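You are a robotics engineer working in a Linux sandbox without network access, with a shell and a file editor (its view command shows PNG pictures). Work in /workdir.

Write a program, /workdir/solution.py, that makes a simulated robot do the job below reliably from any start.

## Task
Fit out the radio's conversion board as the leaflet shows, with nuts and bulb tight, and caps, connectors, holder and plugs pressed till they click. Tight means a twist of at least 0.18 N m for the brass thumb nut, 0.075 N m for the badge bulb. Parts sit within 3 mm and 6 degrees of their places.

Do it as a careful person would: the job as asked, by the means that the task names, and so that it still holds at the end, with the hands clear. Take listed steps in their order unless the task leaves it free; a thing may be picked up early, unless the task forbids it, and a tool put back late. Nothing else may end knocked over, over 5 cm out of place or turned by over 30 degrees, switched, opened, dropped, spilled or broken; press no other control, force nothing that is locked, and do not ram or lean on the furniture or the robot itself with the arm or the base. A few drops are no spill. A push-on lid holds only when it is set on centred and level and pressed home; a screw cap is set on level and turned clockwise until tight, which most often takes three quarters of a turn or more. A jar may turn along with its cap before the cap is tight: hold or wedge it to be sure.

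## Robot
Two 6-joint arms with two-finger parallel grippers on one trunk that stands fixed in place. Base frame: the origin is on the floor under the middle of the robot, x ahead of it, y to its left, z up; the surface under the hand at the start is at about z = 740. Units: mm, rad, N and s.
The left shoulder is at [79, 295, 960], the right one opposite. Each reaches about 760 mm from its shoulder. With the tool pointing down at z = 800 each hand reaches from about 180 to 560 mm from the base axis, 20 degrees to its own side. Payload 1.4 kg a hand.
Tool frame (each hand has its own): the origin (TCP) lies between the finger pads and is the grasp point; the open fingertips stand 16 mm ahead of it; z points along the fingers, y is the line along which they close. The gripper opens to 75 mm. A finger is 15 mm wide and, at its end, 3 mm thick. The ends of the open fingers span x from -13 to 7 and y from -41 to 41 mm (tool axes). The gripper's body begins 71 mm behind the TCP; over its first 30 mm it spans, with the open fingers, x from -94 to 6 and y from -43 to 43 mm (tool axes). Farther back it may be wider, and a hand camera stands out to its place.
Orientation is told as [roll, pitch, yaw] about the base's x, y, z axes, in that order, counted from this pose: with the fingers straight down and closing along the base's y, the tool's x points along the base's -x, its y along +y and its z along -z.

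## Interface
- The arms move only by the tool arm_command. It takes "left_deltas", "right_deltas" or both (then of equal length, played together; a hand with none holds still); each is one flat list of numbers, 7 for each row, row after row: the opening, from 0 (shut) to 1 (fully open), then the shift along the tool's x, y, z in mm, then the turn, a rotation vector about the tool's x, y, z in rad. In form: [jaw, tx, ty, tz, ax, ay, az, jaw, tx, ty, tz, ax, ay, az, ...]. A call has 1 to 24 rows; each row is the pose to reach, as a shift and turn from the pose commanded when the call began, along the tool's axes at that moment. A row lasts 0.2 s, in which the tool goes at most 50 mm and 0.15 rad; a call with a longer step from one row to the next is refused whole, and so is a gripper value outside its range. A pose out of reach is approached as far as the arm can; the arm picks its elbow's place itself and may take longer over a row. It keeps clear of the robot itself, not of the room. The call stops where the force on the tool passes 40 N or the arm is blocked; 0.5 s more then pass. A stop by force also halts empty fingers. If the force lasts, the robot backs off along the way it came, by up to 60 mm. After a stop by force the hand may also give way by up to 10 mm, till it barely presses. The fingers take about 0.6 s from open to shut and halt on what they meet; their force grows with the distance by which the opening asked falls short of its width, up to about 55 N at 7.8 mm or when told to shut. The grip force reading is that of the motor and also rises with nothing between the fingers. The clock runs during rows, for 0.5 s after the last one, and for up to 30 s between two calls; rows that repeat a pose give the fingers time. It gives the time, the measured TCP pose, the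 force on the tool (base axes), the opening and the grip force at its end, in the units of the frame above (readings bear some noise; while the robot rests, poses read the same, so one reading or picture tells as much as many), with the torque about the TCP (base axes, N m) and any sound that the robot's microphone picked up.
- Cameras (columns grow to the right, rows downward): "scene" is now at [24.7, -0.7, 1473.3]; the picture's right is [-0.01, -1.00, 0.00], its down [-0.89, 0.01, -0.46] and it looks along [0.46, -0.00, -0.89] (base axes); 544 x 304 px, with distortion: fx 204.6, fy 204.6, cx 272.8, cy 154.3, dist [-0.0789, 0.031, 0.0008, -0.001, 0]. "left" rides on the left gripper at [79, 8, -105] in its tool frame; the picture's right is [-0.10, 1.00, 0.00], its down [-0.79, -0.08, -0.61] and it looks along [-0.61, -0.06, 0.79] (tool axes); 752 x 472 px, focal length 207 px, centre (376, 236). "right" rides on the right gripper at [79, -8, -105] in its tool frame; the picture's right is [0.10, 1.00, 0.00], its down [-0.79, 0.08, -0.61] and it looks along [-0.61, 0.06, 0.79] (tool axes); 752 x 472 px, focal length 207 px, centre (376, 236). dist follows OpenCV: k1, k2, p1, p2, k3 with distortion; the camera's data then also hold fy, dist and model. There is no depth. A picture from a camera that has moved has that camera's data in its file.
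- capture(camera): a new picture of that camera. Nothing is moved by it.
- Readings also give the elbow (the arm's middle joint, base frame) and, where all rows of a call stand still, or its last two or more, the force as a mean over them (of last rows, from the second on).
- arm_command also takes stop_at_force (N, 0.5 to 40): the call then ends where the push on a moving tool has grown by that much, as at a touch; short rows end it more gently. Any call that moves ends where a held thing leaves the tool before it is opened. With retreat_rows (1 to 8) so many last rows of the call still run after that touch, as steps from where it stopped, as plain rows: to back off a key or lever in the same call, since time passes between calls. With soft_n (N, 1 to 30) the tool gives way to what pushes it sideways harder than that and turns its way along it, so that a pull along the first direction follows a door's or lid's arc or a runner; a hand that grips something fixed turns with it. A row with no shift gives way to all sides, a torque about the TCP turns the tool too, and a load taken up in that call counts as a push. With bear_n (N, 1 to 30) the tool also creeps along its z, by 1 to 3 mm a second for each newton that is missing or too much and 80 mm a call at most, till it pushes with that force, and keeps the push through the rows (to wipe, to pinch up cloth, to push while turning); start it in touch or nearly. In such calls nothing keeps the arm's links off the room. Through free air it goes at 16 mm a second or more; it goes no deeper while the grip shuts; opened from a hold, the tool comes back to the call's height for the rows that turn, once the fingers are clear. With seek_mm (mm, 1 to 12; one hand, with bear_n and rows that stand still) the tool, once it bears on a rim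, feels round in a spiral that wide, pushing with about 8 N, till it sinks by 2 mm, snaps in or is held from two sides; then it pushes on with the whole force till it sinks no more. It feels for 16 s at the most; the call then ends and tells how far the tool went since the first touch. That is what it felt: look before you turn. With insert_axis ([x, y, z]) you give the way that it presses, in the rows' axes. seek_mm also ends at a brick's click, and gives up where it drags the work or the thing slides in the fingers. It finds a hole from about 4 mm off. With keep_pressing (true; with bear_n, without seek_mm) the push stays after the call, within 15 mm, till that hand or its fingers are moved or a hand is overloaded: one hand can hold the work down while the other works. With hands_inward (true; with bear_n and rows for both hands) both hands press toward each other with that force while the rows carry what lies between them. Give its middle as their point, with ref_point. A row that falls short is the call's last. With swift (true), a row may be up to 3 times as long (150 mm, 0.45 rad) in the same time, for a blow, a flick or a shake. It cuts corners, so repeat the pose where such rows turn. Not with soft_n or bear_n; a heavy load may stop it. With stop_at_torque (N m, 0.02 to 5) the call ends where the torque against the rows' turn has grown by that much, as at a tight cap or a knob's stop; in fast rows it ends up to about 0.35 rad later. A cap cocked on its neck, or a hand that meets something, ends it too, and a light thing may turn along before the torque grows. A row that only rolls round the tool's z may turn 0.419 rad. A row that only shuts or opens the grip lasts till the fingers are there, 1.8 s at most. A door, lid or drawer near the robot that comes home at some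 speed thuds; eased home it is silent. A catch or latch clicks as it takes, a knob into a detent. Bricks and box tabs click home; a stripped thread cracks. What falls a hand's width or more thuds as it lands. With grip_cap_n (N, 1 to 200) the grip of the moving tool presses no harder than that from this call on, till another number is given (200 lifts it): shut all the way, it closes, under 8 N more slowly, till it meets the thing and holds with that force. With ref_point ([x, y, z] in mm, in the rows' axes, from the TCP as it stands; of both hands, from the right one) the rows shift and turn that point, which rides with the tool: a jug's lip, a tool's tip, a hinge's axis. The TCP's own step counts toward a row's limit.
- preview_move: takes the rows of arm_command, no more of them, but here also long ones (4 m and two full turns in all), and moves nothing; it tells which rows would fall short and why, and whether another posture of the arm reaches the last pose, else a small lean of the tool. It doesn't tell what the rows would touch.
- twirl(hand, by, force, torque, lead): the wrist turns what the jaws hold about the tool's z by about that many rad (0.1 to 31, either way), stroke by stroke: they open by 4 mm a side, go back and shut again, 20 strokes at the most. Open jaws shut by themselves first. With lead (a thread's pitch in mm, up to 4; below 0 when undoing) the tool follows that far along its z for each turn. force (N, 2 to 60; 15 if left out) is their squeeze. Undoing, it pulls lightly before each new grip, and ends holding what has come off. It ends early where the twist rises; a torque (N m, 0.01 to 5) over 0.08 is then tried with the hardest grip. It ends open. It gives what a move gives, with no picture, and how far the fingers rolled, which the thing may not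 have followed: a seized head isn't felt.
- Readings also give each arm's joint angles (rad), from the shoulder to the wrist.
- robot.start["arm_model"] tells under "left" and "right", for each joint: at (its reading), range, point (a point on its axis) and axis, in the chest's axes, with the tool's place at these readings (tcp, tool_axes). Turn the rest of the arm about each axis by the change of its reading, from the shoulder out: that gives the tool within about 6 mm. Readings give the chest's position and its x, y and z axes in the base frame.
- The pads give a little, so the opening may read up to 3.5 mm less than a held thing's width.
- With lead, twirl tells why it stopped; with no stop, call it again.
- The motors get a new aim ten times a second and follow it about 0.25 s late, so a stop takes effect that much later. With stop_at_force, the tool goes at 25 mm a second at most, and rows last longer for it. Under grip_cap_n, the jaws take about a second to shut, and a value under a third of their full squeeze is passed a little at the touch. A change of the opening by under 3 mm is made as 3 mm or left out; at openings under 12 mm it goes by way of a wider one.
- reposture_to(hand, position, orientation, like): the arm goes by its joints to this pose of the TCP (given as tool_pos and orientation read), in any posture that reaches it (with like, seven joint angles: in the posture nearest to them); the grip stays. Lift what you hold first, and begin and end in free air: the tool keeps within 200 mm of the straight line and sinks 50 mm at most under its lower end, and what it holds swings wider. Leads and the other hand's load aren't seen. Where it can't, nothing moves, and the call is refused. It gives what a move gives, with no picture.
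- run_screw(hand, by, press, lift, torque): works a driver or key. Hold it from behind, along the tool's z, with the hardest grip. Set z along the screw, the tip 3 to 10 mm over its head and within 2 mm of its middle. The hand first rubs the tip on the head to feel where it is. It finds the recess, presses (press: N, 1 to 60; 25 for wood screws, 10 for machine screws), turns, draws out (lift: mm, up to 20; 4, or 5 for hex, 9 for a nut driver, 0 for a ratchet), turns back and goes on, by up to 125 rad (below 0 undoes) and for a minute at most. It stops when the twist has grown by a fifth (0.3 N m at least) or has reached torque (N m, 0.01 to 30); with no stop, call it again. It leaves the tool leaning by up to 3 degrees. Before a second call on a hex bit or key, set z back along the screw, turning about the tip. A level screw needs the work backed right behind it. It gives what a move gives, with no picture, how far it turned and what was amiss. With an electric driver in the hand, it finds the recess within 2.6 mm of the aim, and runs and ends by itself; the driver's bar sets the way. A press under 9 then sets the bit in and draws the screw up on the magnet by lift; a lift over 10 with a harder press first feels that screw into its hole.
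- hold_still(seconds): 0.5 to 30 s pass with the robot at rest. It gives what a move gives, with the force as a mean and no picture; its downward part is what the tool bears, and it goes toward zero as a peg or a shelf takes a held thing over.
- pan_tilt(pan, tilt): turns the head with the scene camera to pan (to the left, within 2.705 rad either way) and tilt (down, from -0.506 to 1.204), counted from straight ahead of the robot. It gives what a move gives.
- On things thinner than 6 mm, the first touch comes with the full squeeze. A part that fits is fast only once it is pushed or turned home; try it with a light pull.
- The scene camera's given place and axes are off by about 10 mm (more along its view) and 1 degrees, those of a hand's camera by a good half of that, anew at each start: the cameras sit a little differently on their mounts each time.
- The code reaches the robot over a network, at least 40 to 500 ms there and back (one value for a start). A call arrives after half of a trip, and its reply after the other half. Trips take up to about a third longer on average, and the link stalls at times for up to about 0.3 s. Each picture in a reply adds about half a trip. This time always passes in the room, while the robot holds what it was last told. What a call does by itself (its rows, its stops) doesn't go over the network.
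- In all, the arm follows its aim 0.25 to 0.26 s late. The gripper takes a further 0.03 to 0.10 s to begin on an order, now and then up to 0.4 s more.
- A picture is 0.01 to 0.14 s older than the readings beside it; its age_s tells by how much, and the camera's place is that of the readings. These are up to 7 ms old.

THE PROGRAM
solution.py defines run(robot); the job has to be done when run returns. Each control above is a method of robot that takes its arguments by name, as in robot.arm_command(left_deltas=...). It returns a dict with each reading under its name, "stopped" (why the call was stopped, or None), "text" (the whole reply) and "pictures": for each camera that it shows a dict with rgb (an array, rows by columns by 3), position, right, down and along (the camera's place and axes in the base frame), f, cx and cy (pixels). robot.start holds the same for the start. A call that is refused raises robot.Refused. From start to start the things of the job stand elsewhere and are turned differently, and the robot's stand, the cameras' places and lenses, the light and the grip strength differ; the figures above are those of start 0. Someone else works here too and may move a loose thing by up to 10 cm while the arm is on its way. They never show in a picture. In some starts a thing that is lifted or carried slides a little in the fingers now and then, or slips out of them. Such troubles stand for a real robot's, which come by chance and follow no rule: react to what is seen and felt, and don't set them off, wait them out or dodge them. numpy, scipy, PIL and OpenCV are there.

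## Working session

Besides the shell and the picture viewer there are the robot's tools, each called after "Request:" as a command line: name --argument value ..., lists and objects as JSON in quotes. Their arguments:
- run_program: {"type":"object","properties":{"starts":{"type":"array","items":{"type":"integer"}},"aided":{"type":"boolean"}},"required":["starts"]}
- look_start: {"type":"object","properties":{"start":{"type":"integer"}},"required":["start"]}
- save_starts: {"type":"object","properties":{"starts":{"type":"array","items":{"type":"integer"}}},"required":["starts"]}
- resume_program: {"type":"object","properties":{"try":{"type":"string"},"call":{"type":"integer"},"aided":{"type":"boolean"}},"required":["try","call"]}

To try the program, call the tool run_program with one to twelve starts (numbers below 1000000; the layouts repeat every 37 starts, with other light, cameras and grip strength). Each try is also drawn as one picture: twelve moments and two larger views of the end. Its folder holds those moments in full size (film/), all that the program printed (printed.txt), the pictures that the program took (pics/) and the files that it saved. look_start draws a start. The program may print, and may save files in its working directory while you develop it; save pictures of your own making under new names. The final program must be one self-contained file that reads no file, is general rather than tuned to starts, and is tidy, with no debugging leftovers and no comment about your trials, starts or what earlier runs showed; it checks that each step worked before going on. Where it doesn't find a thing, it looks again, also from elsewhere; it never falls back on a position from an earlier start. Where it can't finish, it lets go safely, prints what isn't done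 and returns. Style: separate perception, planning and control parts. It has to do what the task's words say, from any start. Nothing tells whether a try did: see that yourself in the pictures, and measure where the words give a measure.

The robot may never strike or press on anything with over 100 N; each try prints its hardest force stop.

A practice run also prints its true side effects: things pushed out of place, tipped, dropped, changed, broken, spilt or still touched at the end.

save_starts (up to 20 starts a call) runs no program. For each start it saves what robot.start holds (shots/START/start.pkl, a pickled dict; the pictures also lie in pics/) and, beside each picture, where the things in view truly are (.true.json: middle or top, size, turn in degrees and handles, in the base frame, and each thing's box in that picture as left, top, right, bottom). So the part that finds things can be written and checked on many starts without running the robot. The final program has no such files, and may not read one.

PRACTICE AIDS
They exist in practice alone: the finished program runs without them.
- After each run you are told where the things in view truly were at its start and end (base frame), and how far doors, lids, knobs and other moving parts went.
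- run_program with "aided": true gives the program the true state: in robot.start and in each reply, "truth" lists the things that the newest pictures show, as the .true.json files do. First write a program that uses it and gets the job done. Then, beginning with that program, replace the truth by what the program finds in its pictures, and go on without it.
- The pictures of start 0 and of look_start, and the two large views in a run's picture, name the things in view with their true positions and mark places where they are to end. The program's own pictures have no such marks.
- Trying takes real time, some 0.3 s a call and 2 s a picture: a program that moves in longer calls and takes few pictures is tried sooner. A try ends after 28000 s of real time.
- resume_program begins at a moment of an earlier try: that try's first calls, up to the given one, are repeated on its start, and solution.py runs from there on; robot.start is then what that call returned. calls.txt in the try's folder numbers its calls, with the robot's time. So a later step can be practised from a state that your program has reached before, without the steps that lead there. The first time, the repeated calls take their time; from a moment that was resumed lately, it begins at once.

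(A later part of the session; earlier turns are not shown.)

```bash
cd /workdir; cat src/c_belief.py src/d_vision.py
```

```text
# ======================================================================================
# Perception: what is believed
# ======================================================================================

class Belief:
    """The joint uncertainty of arms and things. Each member keeps its own best guess."""

    def __init__(self):
        self.cov, self.members = np.zeros((0, 0)), []

    def admit(self, member, spread):
        n = len(self.cov)
        self.cov = np.pad(self.cov, (0, len(spread)))
        self.cov[n:, n:] = np.diag(np.square(spread))
        self.members.append(member)
        return slice(n, len(self.cov))

    def spread(self, A):
        return A @ self.cov @ A.T

    def update(self, A, H, g, noise):
        """Takes in normal equations H z = g on z = A x + noise, x being the errors."""
        gain = self.cov @ A.T @ inv(np.eye(len(A)) + H @ (self.spread(A) + noise))
        correction = gain @ g
        self.cov = self.cov - gain @ H @ A @ self.cov
        self.cov = (self.cov + self.cov.T) / 2
        for member in self.members:
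            member.nudge(correction[member.slot])

    def replace(self, slot, A, noise):
        """The errors in a slot become A x + noise."""
        rows = A @ self.cov
        own = rows @ A.T + noise
        self.cov[slot], self.cov[:, slot] = rows, rows.T
        self.cov[slot, slot] = own

    def selector(self, slot):
        return np.eye(len(self.cov))[slot]


class Arm:
    """Where a tool and its camera truly are, given what the motors read."""
    OFFSET, BASE, MOUNT, PLAY, LOCAL, JITTER = (slice(0, 6), slice(6, 12), slice(12, 18),
                                                slice(18, 20), slice(20, 26), slice(26, 29))
    BACKLASH = 0.12 * DEG       # of the first joint, to either side
    PASSING = np.r_[np.array([0.045, 0.035, 0.045, 0.07, 0.07, 0.07]) * DEG, 0.45, 0.45, 0.3]
    SPREAD = np.r_[np.array([1.1, 0.8, 0.8, 2.5, 2.0, 3.0]) * DEG, 5, 5, 3, 0.3 * DEG, 0.4 * DEG,
                   0.3 * DEG, [4] * 3, [0.4 * DEG] * 3, [0.08 * DEG] * 2, PASSING]

    def __init__(self, belief, name, start):
        self.belief, self.name, self.side = belief, name, 1 if name == "left" else -1
        self.slot = belief.admit(self, self.SPREAD)
        self.errors = np.zeros(len(self.SPREAD))
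        self.errors[[1, 9, 10, 18, 19]] = np.array([0.7, 0.22 * self.side, -0.6, 0.06, 0.06]) * DEG  # sag
        self.told_mount = inv(self.told_pose(start)) @ camera_pose(start["pictures"][name])
        self.q = solve_joints(self.side, self.told_pose(start))[0]
        self.gap, self.slack = start[name + "_finger_gap"], 0.0

    def told_pose(self, reply):
        R = Rotation.from_euler("xyz", reply[self.name + "_orientation"]).as_matrix()
        return pose(R @ FINGERS_DOWN, reply[self.name + "_tool_pos"])

    def moved_to(self, told):
        """Takes the reading after a move; the errors that belong to one posture fade."""
        q = solve_joints(self.side, told)[0]
        keep = np.r_[[0.75 * np.exp(-norm((q - self.q) * (2, 2, 2, 1, 1, 1)) / 0.8)] * 6, 0, 0, 0]
        passing = slice(self.slot.start + self.LOCAL.start, self.slot.stop)
        self.belief.replace(passing, keep[:, None] * self.belief.selector(passing),
                            np.diag((1 - keep ** 2) * self.PASSING ** 2))
        self.errors[self.LOCAL.start:] *= keep
        self.slack = np.clip(self.slack - (q[0] - self.q[0]), -self.BACKLASH, self.BACKLASH)
        self.q = q

    def nudge(self, by):
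        self.errors += by

    @property
    def base(self):
        return twist(self.errors[self.BASE], shoulder(self.side))

    def _hang(self, q):
        """The side to which the gripper's weight takes up the play of the wrist's joints."""
        tool, points, axes = chain(self.side, q + self.errors[self.OFFSET])
        return np.tanh((np.cross(apply(tool, (-39, 0, -96)) - points[3:5], -UP) * axes[3:5]).sum(1) / 6)

    def _true_joints(self, q):
        slack = np.clip(self.slack - (q[0] - self.q[0]), -self.BACKLASH, self.BACKLASH)
        play = np.r_[slack, 0, 0, self._hang(q) * self.errors[self.PLAY], 0]
        return q + self.errors[self.OFFSET] + self.errors[self.LOCAL] + play

    def pose_at(self, q):
        return shifted(self.base @ chain(self.side, self._true_joints(q))[0], self.errors[self.JITTER])

    @property
    def pose(self):
        return self.pose_at(self.q)

    @property
    def mount(self):
        return self.told_mount @ twist(self.errors[self.MOUNT])

    def reach(self, M):
        """Readings that put the tool at the poses M, and the room left to the joints' ends."""
        q, bend = solve_joints(self.side, inv(self.base) @ M)
        q = q - self.errors[self.OFFSET]
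        room = np.minimum(q - JOINT_LOW, JOINT_HIGH - q).min(-1)
        return q, np.minimum(room, (bend - self.errors[2] - 0.25) / 3)

    def within_reach(self, M):
        """M, or the pose next to it on the same level that the arm can take."""
        inward = unit((shoulder(self.side) - M[:3, 3]) * (1, 1, 0))
        poses = shifted(M, np.outer((0, 10, 20, 35, 50, 70, -15, -30, -60), inward))
        return poses[np.minimum(self.reach(poses)[1], 0.01).argmax()]

    def joints_for(self, M):
        q = self.reach(M)[0]
        return q - (self._true_joints(q) - q - self.errors[self.OFFSET])

    def jacobian(self, camera=False):
        """The world twist of the tool, or of its camera, for each error of the belief."""
        _, points, axes = chain(self.side, self._true_joints(self.q))
        joints = adjoint(self.base) @ np.c_[np.cross(points, axes), axes].T
        mount = adjoint(self.pose @ self.mount) * camera
        own = np.c_[joints, adjoint(pose(p=shoulder(self.side))), mount,
                    joints[:, 3:5] * self._hang(self.q), joints, np.eye(6, 3)]
        return own @ self.belief.selector(self.slot)


class Thing:
    """A thing that lies in the room (no parent), rides on another thing or is held by an arm."""

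    def __init__(self, belief, kind):
        self.belief, self.kind = belief, kind
        self.slot = belief.admit(self, np.ones(6))
        self.parent, self.local, self.known = None, np.eye(4), False
        self.grain = np.inf     # the size of a pixel in the picture in which it was recognised

    def nudge(self, by):
        self.local = self.local @ twist(by)

    @property
    def pose(self):
        return self.parent.pose @ self.local if self.parent else self.local

    @property
    def middle(self):
        return apply(self.pose, self.kind.middle)

    @property
    def body(self):
        return self.kind.solids, self.pose

    @property
    def loose(self):
        return self.known and self.parent is None and self.kind in LOOSE_KINDS

    def rides_on(self, other):
        return self.parent is other or isinstance(self.parent, Thing) and self.parent.rides_on(other)

    def jacobian(self):
        own = adjoint(self.pose) @ self.belief.selector(self.slot)
        return own + self.parent.jacobian() if self.parent else own

    def _own_noise(self, spread, axes):
        A = adjoint(pose(self.pose[:3, :3].T @ axes, self.kind.middle))
        return A @ np.diag(np.square(spread)) @ A.T

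    def put(self, M, spread, parent=None):
        """Starts afresh at M; spread is about the middle, in the room's axes."""
        self.parent, self.known = parent, True
        self.local = inv(parent.pose) @ M if parent else M
        self.belief.replace(self.slot, 0 * self.belief.selector(self.slot),
                            self._own_noise(spread, np.eye(3)))

    def forget(self):
        self.hand_to(None)
        self.known = False

    def loosen(self, spread, axes=np.eye(3)):
        self.belief.cov[self.slot, self.slot] += self._own_noise(spread, axes)

    def hand_to(self, parent):
        """Changes the parent and keeps all that is known about the pose."""
        M, A = self.pose, self.jacobian() - (parent.jacobian() if parent else 0)
        self.belief.replace(self.slot, adjoint(inv(M)) @ A, 0)
        self.parent, self.local = parent, inv(parent.pose) @ M if parent else M

    def constrain(self, M, spread, axes=np.eye(3), against=None):
        """Takes it as measured that the thing is at M, which rides on `against`."""
        frame = pose(axes, self.middle)
        A = adjoint(inv(frame)) @ (self.jacobian() - (against.jacobian() if against else 0))
        H = np.diag(1 / np.square(spread))
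        self.belief.update(A, H, H @ untwist(inv(frame) @ M @ inv(self.pose) @ frame), 0)


def camera_pose(picture):
    u, _, v = np.linalg.svd(np.array([picture["right"], picture["down"], picture["along"]]).T)
    return pose(u @ v, picture["position"])


# ======================================================================================
# Perception: reading pictures
# ======================================================================================

def log_colour(rgb):
    return np.log(np.asarray(rgb, "f4") + 20)


class View:
    """A picture, white-balanced on the mat, and the pose of its camera."""

    def __init__(self, picture, camera):
        self.camera, self.dist = camera, picture.get("dist")
        self.f = np.array([picture["f"], picture.get("fy", picture["f"])])
        self.centre = np.array([picture["cx"], picture["cy"]])
        rgb = picture["rgb"].astype("f4")
        self.size = np.array(rgb.shape[1::-1])
        r, g, b = (coarse := rgb[::4, ::4].reshape(-1, 3)).T
        teal = coarse[(g > 1.15 * r) & (b > 1.15 * r) & (abs(b - g) < 0.25 * g) & (g > 45)]
        if len(teal) > 200:
            rgb *= MAT / np.median(teal, axis=0)
        self.log = log_colour(rgb)

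    @property
    def eye(self):
        return self.camera[:3, 3]

    def project(self, points):
        p = (points - self.eye) @ self.camera[:3, :3]
        xy = p[..., :2] / np.maximum(p[..., 2:], 1e-3)
        if self.dist is not None:
            r2 = np.minimum((xy ** 2).sum(-1, keepdims=True), 4)
            xy = xy * (1 + self.dist[0] * r2 + self.dist[1] * r2 ** 2)
        return self.centre + self.f * xy

    def rays(self, uv):
        xy = (uv - self.centre) / self.f
        return unit(np.concatenate([xy, np.ones_like(xy[..., :1])], -1) @ self.camera[:3, :3].T)

    def on_level(self, uv, z):
        rays = self.rays(uv)
        return self.eye + rays * (z - self.eye[2]) / np.minimum(rays[..., 2:], -1e-3)

    def shows(self, uv, margin=4):
        return ((uv > margin) & (uv < self.size - margin)).all(-1)

    def sample(self, uv):
        u, v = np.moveaxis(uv - 0.5, -1, 0).astype("f4")
        return cv2.remap(self.log, u, v, cv2.INTER_LINEAR, borderMode=cv2.BORDER_REPLICATE)

    def pixel_size(self, point):
        return max((point - self.eye) @ self.camera[:3, 2], 20) / self.f[0]


def cast(eye, rays, bodies):
    """Range, colour and index of the body (-1 for the mat) that each ray meets first."""
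    depth = np.full(len(rays), np.inf)
    colour, which = np.tile(np.array(MAT, float), (len(rays), 1)), np.full(len(rays), -1)
    for index, (solids, M) in enumerate(bodies):
        origin, local = (eye - M[:3, 3]) @ M[:3, :3], rays @ M[:3, :3]
        middles = np.array([s.middle for s in solids]) - origin
        outside = (middles ** 2).sum(1) - [s.radius ** 2 for s in solids]
        near = middles @ local.T > np.where(outside > 0, np.sqrt(abs(outside)), -np.inf)[:, None]
        for k in np.flatnonzero(near.any(1)):
            solid, i = solids[k], np.flatnonzero(near[k])
            t, normals = solid.hit(origin, local[i])
            first = t < depth[i]
            i = i[first]
            depth[i], which[i] = t[first], index
            colour[i] = solid.looks(rays[i], normals[first] @ M[:3, :3].T)
    return depth, colour, which


class Edges:
    """Points on the visible edges of bodies[0], and how well the picture matches the
    expected change of colour across each at shifts of up to `reach` pixels."""
    HALF = 7
    TAPER = np.hanning(2 * HALF + 3)[2:-2] ** 0.5

    def __init__(self, view, bodies, reach):
        self.view, self.count = view, 0
        points, along = self._visible_points(bodies)
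        if not len(points):
            return
        uv = view.project(points)
        tangent = unit(view.project(points + 0.1 * along) - uv)
        normal = tangent[:, ::-1] * (1, -1)
        rays = view.rays(self._across(uv, normal, self.HALF))
        colours = cast(view.eye, rays.reshape(-1, 3), bodies)[1].reshape(rays.shape)
        expected = np.diff(log_colour(ndimage.gaussian_filter1d(colours, 1.3, 1, mode="nearest")),
                           axis=1) * self.TAPER[:, None]
        plain = norm(expected[:, self.HALF - 2:self.HALF + 1], axis=(1, 2)) > 0.045
        self.points, self.uv, self.normal = points[plain], uv[plain], normal[plain]
        self.count, self.shifts = len(self.uv), np.arange(-int(2 * reach), int(2 * reach) + 1) / 2
        if self.count:
            self._match(expected[plain], tangent[plain])

    def _visible_points(self, bodies):
        view, (solids, M) = self.view, bodies[0]
        eye = apply(inv(M), view.eye)
        dots = [d for s in solids if s.sharp
                for d in s.outline(eye, 2.8 * view.pixel_size(apply(M, s.middle)))]
        if not dots:
            return [], []
        points = apply(M, np.vstack([d[0] for d in dots]))
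        along = np.vstack([d[1] for d in dots]) @ M[:3, :3].T
        sight = points - view.eye
        seen = view.shows(view.project(points))
        seen[seen] = cast(view.eye, unit(sight[seen]), bodies)[0] > norm(sight[seen], axis=1) - 0.7
        return points[seen], along[seen]

    @staticmethod
    def _across(uv, normal, half):
        return uv[:, None] + (np.arange(-half, half)[:, None] + 0.5) / 2 * normal[:, None]

    def _match(self, expected, tangent):
        line = self._across(self.uv, self.normal, self.HALF + len(self.shifts) // 2)
        seen = np.diff(sum(self.view.sample(line + a * tangent[:, None]) for a in (-1, 0, 1)) / 3, axis=1)
        windows = np.lib.stride_tricks.sliding_window_view(seen, 2 * self.HALF - 1, axis=1)
        size = norm(expected, axis=(1, 2))[:, None]
        self.response = np.einsum("nsck,nkc->ns", windows, expected * self.TAPER[:, None]) / size
        energy = np.einsum("nsck,nsck,k->ns", windows, windows, self.TAPER ** 2)
        self.likeness = np.maximum(self.response, 0) / np.sqrt(energy + (0.25 * size) ** 2 + 0.03 ** 2)

    def peaks(self, near, width):
        """For each point the best match close to the shift `near`: its shift and quality."""
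        r, rows = self.response, np.arange(self.count)
        quality = np.zeros_like(r)
        quality[:, 1:-1] = self.likeness[:, 1:-1] ** 2 * (r[:, 1:-1] >= np.maximum(r[:, :-2], r[:, 2:]))
        k = (quality * np.exp(-0.5 * ((self.shifts - near[:, None]) / width) ** 2)).argmax(1)
        k = k.clip(1, len(self.shifts) - 2)
        a, b, c = (r[rows, k + i] for i in (-1, 0, 1))
        return (self.shifts[k] + 0.25 * np.clip((a - c) / np.minimum(a - 2 * b + c, -1e-6), -1, 1),
                quality[rows, k])

    def best_shift(self):
        """The shifts of all points under the best slide and turn of the whole outline."""
        reach = self.shifts[-1]
        step = max(reach / 12, 0.75)
        votes = ndimage.gaussian_filter1d(self.likeness ** 3, 1.6 * step, axis=1)
        line = np.arange(-reach, reach + 0.1, step)
        slides = np.stack(np.meshgrid(line, line), -1).reshape(-1, 2) @ self.normal.T
        arm = self.uv - self.uv.mean(0)
        turn = arm[:, 0] * self.normal[:, 1] - arm[:, 1] * self.normal[:, 0]
        trials = np.vstack([slides + turn * a * min(2 * step / (abs(turn).max() + 1), 0.1)
                            for a in (0, -1, 1, -2, 2, -3, 3)])
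        k = np.clip(np.round(2 * (trials + reach)).astype(int), 0, len(self.shifts) - 1)
        return trials[votes[np.arange(self.count), k].sum(1).argmax()]

    def share(self, good):
        """The share of good points, with extra weight on the direction that has the fewest."""
        weights = (self.normal @ rot("z", np.arange(12) * 15 * DEG)[:, :2, 0].T) ** 2 + 1e-3
        return (good.mean() + (good @ weights / weights.sum(0)).min()) / 2

    def jacobian(self, centre):
        """Shift of each point in pixels for a twist of the body about `centre`."""
        R = self.view.camera[:3, :3]
        p = (self.points - self.view.eye) @ R
        pull = np.c_[self.normal, -(self.normal * p[:, :2]).sum(1) / p[:, 2]] * self.view.f[0] / p[:, 2:]
        return np.c_[pull @ R.T, np.cross(self.points - centre, pull @ R.T)]


@dataclass
class Fit:
    """The outcome of fitting a model to a picture, as a twist from where it was expected."""
    move: np.ndarray
    H: np.ndarray
    g: np.ndarray
    count: int
    share: float        # of the edge points that were found
    surprise: float     # the squared size of the move, in spreads


def search_reach(view, centre, size, spread):
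    """How many pixels the edges of a body of that size may lie from where they are expected."""
    doubt = np.sqrt(np.trace(spread[:3, :3]) / 2 + np.trace(spread[3:, 3:]) * size ** 2 / 4)
    return max(2.5 * doubt / view.pixel_size(centre), 2.5)


def fit_model(view, moving, fixed, centre, spread, reach, move=np.zeros(6)):
    """Fits moving[0] under the prior `spread` of its twist; the other bodies only hide it."""
    prior = inv(spread)
    for rounds_left in range(6, -1, -1):
        step = twist(move, centre)
        edges = Edges(view, [(s, step @ M) for s, M in moving] + fixed, reach)
        if edges.count < 8:
            return None
        J, before = edges.jacobian(apply(step, centre)), move
        shift = edges.best_shift() if reach > 4.5 else np.zeros(edges.count)
        for width in np.geomspace(reach / 2.2, max(reach / 12, 0.5), 8):
            found, quality = edges.peaks(shift, 1.5 * width)
            weight = quality / (1 + ((found - shift) / width) ** 2) ** 2 / 0.5 ** 2
            H, g = J.T @ (J * weight[:, None]), J.T @ (weight * (found + J @ before))
            move = np.linalg.solve(H + prior, g)
            shift = J @ (move - before)
        good = (quality > 0.35) & (abs(found - shift) < 0.9)
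        if not rounds_left or reach <= 2.5 and (abs(shift).max() < 0.7 or good.mean() < 0.25):
            return Fit(move, H, g, edges.count, edges.share(good), move @ prior @ move)
        reach = max(reach / 2.5, 2.5)


def picture_noise(view, thing):
    """What a fit cannot tell for flaws of model and picture: a twist about the middle."""
    pixel, sight = view.pixel_size(thing.middle), thing.middle - view.eye
    angle = 0.3 * pixel / thing.kind.radius
    noise = np.diag([(0.15 * pixel) ** 2] * 3 + [angle ** 2] * 3)
    noise[:3, :3] += np.outer(sight, sight) * angle ** 2
    return noise


def plan_view(view, z, cell=4.0):
    """The picture laid out on the level z: log colours and the (x, y) of each cell."""
    xy = np.stack(np.meshgrid(np.arange(120, 900, cell), np.arange(-520, 560, cell), indexing="ij"), -1)
    uv = view.project(np.dstack([xy, np.full(xy.shape[:2], z)]))
    return view.sample(uv) * view.shows(uv, 0)[..., None], xy


def find_outline(view, z, evidence, template, yaws):
    """The level pose at which template(x, y) agrees best with evidence(red, green, blue)."""
    plan, xy = plan_view(view, z)
    field = np.pad(evidence(*np.moveaxis(plan, -1, 0)).astype("f4"), 60)
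    cells = np.stack(np.meshgrid(*[np.arange(-60, 61) * 4.0] * 2, indexing="ij"), -1)
    best = -np.inf, None
    for R in rot("z", yaws):
        pattern = template(*np.moveaxis(cells @ R[:2, :2], -1, 0)).astype("f4")
        score = cv2.matchTemplate(field, pattern / abs(pattern).sum(), cv2.TM_CCORR)
        at = np.unravel_index(score.argmax(), score.shape)
        if score[at] > best[0]:
            best = score[at], pose(R, (*xy[at], TABLE))
    return best


def find_board(view):
    """The board by its brown face on the mat, turned so that the white seat is in its place."""
    def brown(r, g, b):
        return 1.0 * ((r - g > 0.12) & (r - g < 0.5) & (g - b > 0.25)) - (g - r > 0.08)

    def face(x, y):
        beyond = np.maximum(abs(x) - 130, abs(y) - 95)
        return 1.0 * (beyond < 0) - 2.0 * ((beyond > 0) & (beyond < 20))

    score, M = find_outline(view, TABLE + BOARD_TOP, brown, face, np.arange(0, 180, 3) * DEG)
    around = np.mgrid[-20:21:4, -20:21:4, 27:28].reshape(3, -1).T + (*SEAT_AT, 0)
    ways = [M, M @ pose(rot("z", np.pi))]
    return score, max(ways, key=lambda W: view.sample(view.project(apply(W, around))[None])[..., 2].mean())


def find_leaflet(view):
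    """The leaflet by the pale strip along its foot."""
    def pale(r, g, b):
        return 1.0 * ((r > g - 0.03) & (g - b < 0.25) & (b > log_colour(100))) - (g - r > 0.08)

    def foot(x, y):
        beyond = np.maximum(-x, abs(y) - 215)
        return 1.0 * ((beyond < 0) & (x < 40)) - 1.5 * ((beyond > 0) & (beyond < 20) & (x < 30))

    return find_outline(view, TABLE, pale, foot, np.arange(-16, 17, 2) * DEG)


def mismatch(log, colour):
    """How unlike a colour each pixel is, from 0 to 1; shading counts for little."""
    expected = log_colour(colour)
    d = log - expected
    vivid = np.ptp(expected, axis=-1)
    hue = ((d[..., 0] - d[..., 1]) ** 2 + (d[..., 2] - d[..., 1]) ** 2) / (0.13 + 0.3 * vivid) ** 2
    light = np.maximum(abs(d.mean(-1) + 0.12) - 0.4, 0) ** 2 / 0.25 ** 2
    return np.minimum(hue + light, 1)


def unlike_mat(log):
    return np.minimum(mismatch(log, MAT), mismatch(log, SHADED_MAT))


def silhouette(view, bodies, grow):
    """The pixels that the bodies cover, and `grow` more all round."""
    mask = np.zeros(view.size[::-1], "u1")
    for solids, M in bodies:
        for solid in solids:
            corners = apply(M, solid.corners)
            ahead = (corners - view.eye) @ view.camera[:3, 2]
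            corners += np.outer(np.maximum(8 - ahead, 0), view.camera[:3, 2])
            if solid.bulky and ahead.max() > 8:
                outline = cv2.convexHull((8 * view.project(corners) - 4).astype("i4"))
                cv2.fillConvexPoly(mask, outline, 1, shift=3)
    return cv2.dilate(mask, np.ones((2 * grow + 1,) * 2, "u1")) > 0


def blobs(mask):
    """The pixel centres of each patch of a mask."""
    mask = cv2.morphologyEx(mask.astype("u1"), cv2.MORPH_CLOSE, np.ones((3, 3), "u1"))
    labels, _ = ndimage.label(ndimage.binary_opening(mask, np.ones((2, 2))), np.ones((3, 3)))
    for n, (rows, columns) in enumerate(ndimage.find_objects(labels), 1):
        v, u = np.nonzero(labels[rows, columns] == n)
        if len(u) >= 12:
            yield np.c_[u + columns.start, v + rows.start] + 0.5


def guess_poses(view, kind, blob, hidden, floor):
    """Resting poses whose silhouettes overlap the blob, as (overlap, pose), the best first."""
    centre = blob.mean(0)
    spot = view.on_level(centre, floor + min(kind.high - kind.low) / 2)
    spread = view.project(spot + kind.radius * np.vstack([np.eye(3), -np.eye(3)])) - centre
    half = 1.15 * norm(spread, axis=0) / np.sqrt(2) + 1
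    cell = np.maximum(half / 15, 0.7)
    uv = centre + np.mgrid[-15:16, -15:16].reshape(2, -1).T * cell
    rays, area = view.rays(uv), len(blob) / cell.prod()
    field = np.zeros(hidden.shape, "f4")
    field[blob[:, 1].astype(int), blob[:, 0].astype(int)] = 1
    shape = [s for s in kind.solids if s.bulky and s.sharp]
    guesses = []
    for rank, rest in enumerate(kind.rests):
        turns = kind.turns if abs(rest[2, 2]) > 0.5 else 1
        for n, yaw in enumerate(np.arange(0, 360 / turns, 15) if turns else [0]):
            R = rot("z", yaw * DEG) @ rest
            M = kind.resting(R, spot[:2], floor)
            covered = uv[cast(view.eye, rays, [(shape, M)])[2] == 0]
            if n == 0 and not 0.25 < area / (len(covered) + 1) < 3:
                break
            z = apply(M, kind.middle)[2]
            slide = view.on_level(centre, z) - view.on_level(covered.mean(0), z)
            u, v = np.clip(covered + centre - covered.mean(0), 0, view.size - 1).astype(int).T
            common = field[v, u].sum()
            overlap = common / (area + len(covered) - 0.7 * hidden[v, u].sum() - common)
            guesses.append((overlap - 0.06 * (rank > 0), shifted(M, slide)))
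    return sorted(guesses, key=lambda guess: -guess[0])


def shading_error(view, thing_body, others, points):
    """What is left between picture and model around the points, once the brightness of the
    body and of its ground are matched."""
    uv = view.project(points)
    low, high = uv.min(0) - 2, uv.max(0) + 2
    cell = max((high - low).max() / 70, 0.5)
    grid = np.dstack(np.meshgrid(*[np.arange(a, b, cell) for a, b in zip(low, high)]))
    _, colour, which = cast(view.eye, view.rays(grid).reshape(-1, 3), [thing_body] + others)
    blur = (0.7 / cell, 0.7 / cell, 0)
    inside = ndimage.gaussian_filter((which == 0).reshape(grid.shape[:2] + (1,)).astype("f4"), blur)
    left = view.sample(grid) - log_colour(ndimage.gaussian_filter(colour.reshape(grid.shape[:2] + (3,)), blur))
    ramp = (grid - grid.mean((0, 1))) / (high - low)
    terms = np.dstack([inside, 1 - inside, ramp * (1 - inside)]).reshape(-1, 4)
    left = left.reshape(-1, 3)
    left = left - terms @ np.linalg.lstsq(terms, left, rcond=None)[0]
    return np.minimum(((left - 0.6 * left.mean(1, keepdims=True)) ** 2).sum(1), 0.1).mean()
```

```bash
cd /workdir; cat src/e_scene.py src/g_control.py
```

```text
class Scene:
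    """Everything that is known about the bench, kept up to date from the hand cameras."""
    CELL = 5.0
    CELLS = np.stack(np.meshgrid(np.arange(130, 850, CELL), np.arange(-720, 720, CELL), indexing="ij"), -1)
    AT_REST = np.array([20, 20, 0.2, 0.6 * DEG, 0.6 * DEG, 20 * DEG])

    def __init__(self, start):
        self.belief = Belief()
        self.arms = {name: Arm(self.belief, name, start) for name in ("left", "right")}
        self.board, self.leaflet = Thing(self.belief, BOARD), Thing(self.belief, LEAFLET)
        self.parts = []
        self.mat = np.zeros(self.CELLS.shape[:2], bool)

    @property
    def things(self):
        return [t for t in (self.board, self.leaflet, *self.parts) if t.known]

    @property
    def cord_end(self):
        """Where the cord leaves the power supply once that is in its tray."""
        return apply(self.board.pose, (TRAY_AT[0] - 65, TRAY_AT[1], BOARD_TOP + 17))

    def loose(self, kind):
        return [t for t in self.parts if t.kind is kind and t.loose]

    def missing(self):
        return [k for k in LOOSE_KINDS if sum(t.kind is k for t in self.things) < k.count]

    def spare(self, kind):
        """A thing of that kind that stands for nothing yet."""
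        thing = next((t for t in self.parts if t.kind is kind and not t.known), None)
        if thing is None:
            thing = Thing(self.belief, kind)
            self.parts.append(thing)
        return thing

    def overview(self, picture):
        """Places board and leaflet roughly from the head camera; tells whether both were seen."""
        view = View(picture, camera_pose(picture))
        (board_score, board), (leaflet_score, leaflet) = find_board(view), find_leaflet(view)
        if board_score > 0.5 and leaflet_score > 0.35:
            self.board.put(board, [15, 15, 0.05, 1e-4, 1e-4, 2.5 * DEG])
            self.leaflet.put(leaflet, [7, 12, 0.05, 1e-4, 1e-4, 2 * DEG], self.board)
            self.leaflet.hand_to(None)
        return self.board.known

    def view_from(self, arm, picture):
        arm.q = solve_joints(arm.side, camera_pose(picture) @ inv(arm.told_mount))[0]
        view = View(picture, arm.pose @ arm.mount)
        view.arm = arm
        return view

    def bodies_around(self, view, but=()):
        """The grippers and all things in the picture, bar some."""
        bodies = [b for arm in self.arms.values() if arm not in but
                  for b in gripper_bodies(arm.pose, arm.gap)]
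        return bodies + [t.body for t in self.things if t not in but and self.in_view(view, t)]

    @staticmethod
    def in_view(view, thing):
        middle = thing.middle
        return view.shows(view.project(middle), -thing.kind.radius / view.pixel_size(middle))

    def floor_under(self, point):
        x, y, _ = apply(inv(self.board.pose), point)
        return TABLE + BOARD_TOP * (abs(x) < BOARD.high[0] and abs(y) < BOARD.high[1])

    # ---- following what is known

    def measure(self, view, thing, start=None, reach=16):
        """Fits a thing to the picture; gives the fit and a function that adopts it."""
        middle, noise = thing.middle, picture_noise(view, thing)
        A = adjoint(pose(p=-middle)) @ (thing.jacobian() - view.arm.jacobian(camera=True))
        spread = self.belief.spread(A) + noise
        family = [thing] + [t for t in self.things if t.rides_on(thing)]
        others = self.bodies_around(view, family + [view.arm] * (thing.kind is OPEN_FINGERS))
        reach = min(search_reach(view, middle, thing.kind.radius, spread), reach)
        move = np.zeros(6) if start is None else untwist(start @ inv(thing.pose), middle)
        fit = fit_model(view, [t.body for t in family], others, middle, spread, reach, move)

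        def adopt():
            self.belief.update(A, fit.H, fit.g, noise)
            view.camera = view.arm.pose @ view.arm.mount

        return fit, adopt

    def track(self, view, thing, start=None, share=0.45, reach=16):
        """True if the thing is about where it was believed, False if not, None if unseen."""
        if not self.in_view(view, thing):
            return None
        fit, adopt = self.measure(view, thing, start, reach)
        if fit is None or fit.count < min(0.5 * thing.kind.radius + 6, 60):
            return None
        if fit.share < share or fit.surprise > 50:
            return False
        adopt()
        return True

    def track_board(self, view):
        """Follows the board, and searches the whole picture where it is not found."""
        found = self.track(view, self.board)
        if found is not False:
            return found
        M = find_board(view)[1]
        if M[:3, 0] @ self.board.pose[:3, 0] < 0:
            M = M @ pose(rot("z", np.pi))
        for slack, start in ((0, M), (3, None), (40, M)):
            before = self.belief.cov.copy()
            self.board.loosen([slack, slack, 0, 0, 0, min(slack, 30) * DEG / 2])
            if self.track(view, self.board, start, 0.55):
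                return True
            self.belief.cov = before
        return False

    def track_held(self, view, thing):
        """Follows a part in the fingers, between which it may have slid and turned."""
        for slid, share in ((0.5, 0.5), (2.5, 0.4), (6, 0.48)):
            before = self.belief.cov.copy()
            thing.loosen(slid * np.array([1, 0.05, 1, 0.1 * DEG, 2.5 * DEG, 0.1 * DEG]), view.arm.pose[:3, :3])
            if self.track(view, thing, share=share):
                return True
            self.belief.cov = before
        return False

    def track_fingers(self, view):
        """The wide open fingers tell how the camera sits on its gripper."""
        fingers = self.spare(OPEN_FINGERS)
        fingers.put(view.arm.pose, np.full(6, 1e-4), view.arm)
        found = self.track(view, fingers, share=0.55)
        fingers.known = False
        return found

    # ---- finding what is not

    def survey(self, view, grain=1.9):
        """Follows, forgets and finds the loose things that show in pixels finer than `grain`."""
        self.track_board(view)
        self.track(view, self.leaflet, share=0.35)
        doubted = []
        for thing in sorted(self.parts, key=lambda t: -t.kind.radius):
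            if thing.loose and view.pixel_size(thing.middle) < grain:
                tracked, pixel = self.track(view, thing), view.pixel_size(thing.middle)
                colours = self._colours_at(view, thing)
                if colours is not None and (not tracked or pixel < 0.8 * thing.grain):
                    doubted.append((thing, tracked or colours > 0.4 and pixel > 0.9 * thing.grain))
        for thing, _ in doubted:
            thing.known = False
        strange = unlike_mat(view.log)
        found = self._search(view, strange, grain)
        for thing, plausible in doubted:
            twin = next((f for f in found if overlap(f[:2], (thing.kind, thing.pose))), None)
            if twin is None:
                thing.known = bool(plausible)
            elif twin[0] is thing.kind and (view.pixel_size(thing.middle) < 1.1 * thing.grain or not plausible):
                self._settle(view, thing, twin[1])
                found = [f for f in found if f is not twin]
            elif plausible and view.pixel_size(thing.middle) > thing.grain:
                thing.known = True
                found = [f for f in found if f is not twin]
        for kind, M in found:
            self._settle(view, self.spare(kind), M)
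        self._chart_mat(view, strange)

    def _settle(self, view, thing, M):
        thing.put(M, self.AT_REST)
        thing.grain = view.pixel_size(thing.middle)
        thing.known = bool(self.track(view, thing, reach=5))

    def _colours_at(self, view, thing):
        """The share of the thing's place that shows its colours; None unless in plain sight."""
        own = silhouette(view, [thing.body], 0)
        sight = norm(thing.middle - view.eye)
        nearer = [b for b in self.bodies_around(view, [thing, self.board, self.leaflet])
                  if norm(b[1][:3, 3] - view.eye) < sight + 20]
        seen = own & ~silhouette(view, nearer, 2)
        if seen.sum() < max(0.75 * own.sum(), 25) or not view.shows(view.project(thing.middle), 15):
            return None
        return np.mean(np.min([mismatch(view.log[seen], c) for c in thing.kind.palette], axis=0) < 0.8)

    def _search(self, view, strange, grain):
        """Kinds and poses that explain the patches of colour which no known thing covers."""
        found, wanted = [], self.missing()
        known = [(t.kind, t.pose) for t in self.parts if t.loose]
        bodies = self.bodies_around(view)
        slab = silhouette(view, [(BOARD.solids[:1], self.board.pose)], 2)
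        fittings = [(BOARD.solids[1:], M) if solids is BOARD.solids else (solids, M) for solids, M in bodies]
        hidden = silhouette(view, fittings, 2)
        strange = np.where(slab, np.minimum(strange, mismatch(view.log, MDF)), strange)
        for palette in dict.fromkeys(kind.palette for kind in LOOSE_KINDS):
            unlike = np.min([mismatch(view.log, colour) for colour in palette], axis=0)
            for tolerance in (0.9, 0.25):
                for blob in blobs((unlike < tolerance) & (unlike < strange) & ~hidden):
                    spot = view.on_level(blob.mean(0), TABLE + 10)
                    floor = self.floor_under(view.on_level(blob.mean(0), TABLE + BOARD_TOP + 6))
                    kinds = [k for k in LOOSE_KINDS if k.palette == palette and (floor == TABLE or k in wanted)]
                    plain = view.pixel_size(spot) < grain and self._on_bench(spot) and view.shows(blob, 2).all()
                    match = plain and recognise(view, kinds, blob, hidden, floor, bodies)
                    if match and not any(overlap(match, other) for other in found + known):
                        found.append(match)
                        bodies.append((match[0].solids, match[1]))
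                        hidden = hidden | silhouette(view, bodies[-1:], 2)
        return found

    def _on_bench(self, spot):
        x, y = spot[:2] - self.board.pose[:2, 3]
        return -290 < x < 250 and -545 < y < 480

    def _chart_mat(self, view, strange):
        points = np.dstack([self.CELLS, np.full(self.mat.shape, TABLE)])
        uv = view.project(points)
        seen = view.shows(uv) & (norm(points - view.eye, axis=-1) < 2 * (view.eye[2] - TABLE))
        u, v = uv[seen].astype(int).T
        bare = cv2.dilate(strange, np.ones((3, 3), "u1"))[v, u] < 0.95
        self.mat[seen] = np.where(silhouette(view, self.bodies_around(view), 4)[v, u], self.mat[seen], bare)


def recognise(view, kinds, blob, hidden, floor, others):
    """Tries the ways in which the kinds could make this blob; gives the best kind and pose."""
    tried, matches = [], []

    def attempt(kind, M, share):
        if any(k is kind and angle_between(kind, M, N) < 35 * DEG for k, N in tried):
            return
        tried.append((kind, M))
        middle, slack = apply(M, kind.middle), 2.5 + 0.06 * kind.radius
        spread = np.diag(np.square([slack, slack, 1, 1 * DEG, 1 * DEG, 12 * DEG]))
        fit = fit_model(view, [(kind.solids, M)], others, middle, spread,
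                        min(search_reach(view, middle, kind.radius, spread), 12))
        if fit and fit.count >= 14 and fit.share > share:
            matches.append((kind, twist(fit.move, middle) @ M))

    def best():
        points = np.vstack([apply(M, kind.corners) for kind, M in matches])
        return min(matches, key=lambda m: shading_error(view, (m[0].solids, m[1]), others, points))

    guesses = [(score, kind, M) for kind in kinds for score, M in guess_poses(view, kind, blob, hidden, floor)]
    guesses.sort(key=lambda guess: -guess[0])
    for score, kind, M in guesses:
        if score > max(0.45, guesses[0][0] - 0.17) and len(tried) < 8:
            attempt(kind, M, 0.48)
    if not matches:
        return None
    kind, M = best()
    tried, matches = [(kind, M)], [(kind, M)]
    for turn in (np.pi, np.pi / 2, -np.pi / 2)[:3 if kind.radius < 16 else 1]:
        attempt(kind, twist(np.r_[0, 0, 0, turn * UP], apply(M, kind.middle)) @ M, 0.36)
    M = best()[1]
    rest = settled(kind, M, floor)
    seen, middle = apply(M, kind.middle), apply(rest, kind.middle)
    return kind, shifted(rest, view.on_level(view.project(seen), middle[2]) - middle)


def overlap(a, b):
    """Whether two things, each a kind and a pose, lie in the same place."""
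    def inside(kind, M, other, N):
        point = apply(inv(N) @ M, kind.middle)
        return ((point > other.low - 3) & (point < other.high + 3)).all()
    return inside(*a, *b) or inside(*b, *a)


def angle_between(kind, M, N):
    """The least turn that makes a thing at M look as it would at N."""
    R = M[:3, :3].T @ N[:3, :3]
    if not kind.turns:
        return np.arccos(np.clip(R[2, 2], -1, 1))
    same = rot("z", np.arange(kind.turns) * 2 * np.pi / kind.turns)
    return Rotation.from_matrix(R @ same).magnitude().min()


def settled(kind, M, floor=TABLE):
    """The resting pose next to M."""
    up = M[2, :3]
    if not kind.turns and abs(up[2]) < 0.7:
        R = rot("z", np.arctan2(M[1, 2], M[0, 2])) @ ON_SIDE
    else:
        k = abs(up).argmax()
        R = Rotation.align_vectors(UP, M[:3, k] * np.sign(up[k]))[0].as_matrix() @ M[:3, :3]
    return kind.resting(R, apply(M, kind.middle)[:2], floor)


# ======================================================================================
# Control: one hand
# ======================================================================================

class Hand:
    """Drives one arm so that its true tool, not its command, goes where it is sent."""
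    STIFFNESS = np.array([370, 370, 370, 16, 16, 16]) * 1e3     # of the joints, N mm / rad
    ROW_SHIFT, ROW_TURN, ROWS = 42.0, 0.125, 22

    def __init__(self, robot, scene, arm):
        self.robot, self.scene, self.arm = robot, scene, arm
        self.aim, self.jaw, self.parked = self.told, 1.0, False
        self.held, self.leg = None, None
        self.force, self.moment, self.clicks = np.zeros(3), np.zeros(3), 0

    @property
    def told(self):
        return chain(self.arm.side, self.arm.q)[0]

    @property
    def balls(self):
        own = gripper_balls(max(self.arm.gap, self.jaw * FULL_GAP))
        if self.held is None:
            return own
        points = apply(self.held.local, self.held.kind.hull)
        return np.vstack([own, np.c_[points, np.zeros(len(points))]])

    @property
    def parking(self):
        return pose(tool_axes(0.7 * self.arm.side, 0), (270, 480 * self.arm.side, 1000))

    def grips(self, width):
        return self.jaw == 0 and width - 4.5 < self.arm.gap < width + 1.5

    def _listen(self, reply):
        self.clicks += bool(re.search(r"heard:.*(snap|click)", reply["text"]))
        return reply

    def look(self):
        name = self.arm.name
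        return self.scene.view_from(self.arm, self._listen(self.robot.capture(camera=name))["pictures"][name])

    def _send(self, aims, **options):
        """One call, a row for each aim. Tells whether a torque that was waited for ended it."""
        arm, rows = self.arm, []
        for aim in aims:
            rows += [self.jaw, *untwist(inv(self.aim) @ aim)]
        try:
            reply = self._listen(self.robot.arm_command(**{arm.name + "_deltas": list(map(float, rows))}, **options))
        except self.robot.Refused as refusal:
            raise Trouble(f"move refused: {refusal}")
        arm.moved_to(arm.told_pose(reply))
        arm.gap, self.parked = reply[arm.name + "_finger_gap"], False
        self.force = np.array(reply.get(arm.name + "_mean force", reply[arm.name + "_force"]))
        self.moment = np.array(reply[arm.name + "_moment"])
        self.aim = self.told if reply["stopped"] else aims[-1]
        if reply["stopped"] and "torque grew" not in reply["stopped"]:
            raise Trouble(f"move stopped: {reply['stopped']}")
        return bool(reply["stopped"])

    def follow(self, readings, pace=1.0, trust=0.6, **options):
        """Runs through joint readings, easing in and out. The share `trust` of what the
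        tool then falls short is made up for in all later moves."""
        readings = np.array([solve_joints(self.arm.side, self.aim)[0], *readings])
        tools = np.array([chain(self.arm.side, q)[0] for q in readings])
        steps = np.array([untwist(D) for D in inv(tools[:-1]) @ tools[1:]])
        rows = np.maximum(norm(steps[:, :3], axis=1) / self.ROW_SHIFT, norm(steps[:, 3:], axis=1) / self.ROW_TURN)
        along = np.r_[0, np.cumsum(np.maximum(rows, abs(np.diff(readings, axis=0)).max(1) / 0.2) + 1e-6)] / pace
        speeds = np.ones(int(along[-1] + 2.3) if along[-1] > 0.3 else 1)
        speeds[[0, -1]] = 0.5, 0.2
        at = np.cumsum(speeds) / speeds.sum() * along[-1]
        route = np.array([np.interp(at, along, joint) for joint in readings.T]).T
        for part in np.array_split(route, (len(route) - 1) // self.ROWS + 1):
            if self._send([chain(self.arm.side, q)[0] for q in part], **options):
                return True
        self.aim = self.aim @ twist(trust * untwist(inv(self.aim) @ self.told))
        return False

    def trace(self, tools, pace, trust=0.0, **options):
        return self.follow([self.arm.joints_for(M) for M in tools], pace, trust, **options)

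    def glide(self, target, pace=0.5, trust=0.6):
        """Takes the tool straight to the target."""
        self.trace(line(self.arm.pose, target), pace, trust)

    def rise(self, height, pace=0.4):
        """Lifts the tool, as straight as the arm's reach allows."""
        self.glide(self.arm.within_reach(shifted(self.arm.pose, height * UP)), pace)

    def settle(self, target, point=(0, 0, 0), tolerance=1.1):
        """Comes down on the target, and hops till a point of the tool frame is within the
        tolerance. Always arriving from above keeps the joints' friction the same."""
        for _ in range(4):
            miss = apply(target, point) - apply(self.arm.pose, point)
            if norm(miss * (1, 1, 0.7)) < tolerance:
                break
            self.trace([shifted(target, 5 * UP), target], 0.12, 0.6)

    def press(self, point, limit=31.0):
        """Pushes down at a point of the tool frame, harder and harder, till a click is heard."""
        q, clicks = self.arm.q, self.clicks
        tool, points, axes = chain(self.arm.side, q)
        give = (np.cross(apply(tool, point) - points, -UP) * axes).sum(1) / self.STIFFNESS
        for push in np.arange(8, 50, 4):
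            self._send([chain(self.arm.side, q + f * give)[0] for f in (push - 2, push, push, push)])
            if self.clicks > clicks or self.force[2] > limit:
                break
        self._send([chain(self.arm.side, q + f * give)[0] for f in np.arange(push - 4, -1, -4)])
        return self.clicks > clicks

    def open(self, gap):
        self.jaw = min(gap / FULL_GAP, 1.0)
        self._send([self.aim], grip_cap_n=200)

    def close(self, force):
        self.jaw = 0.0
        self._send([self.aim] * 2, grip_cap_n=force)
```

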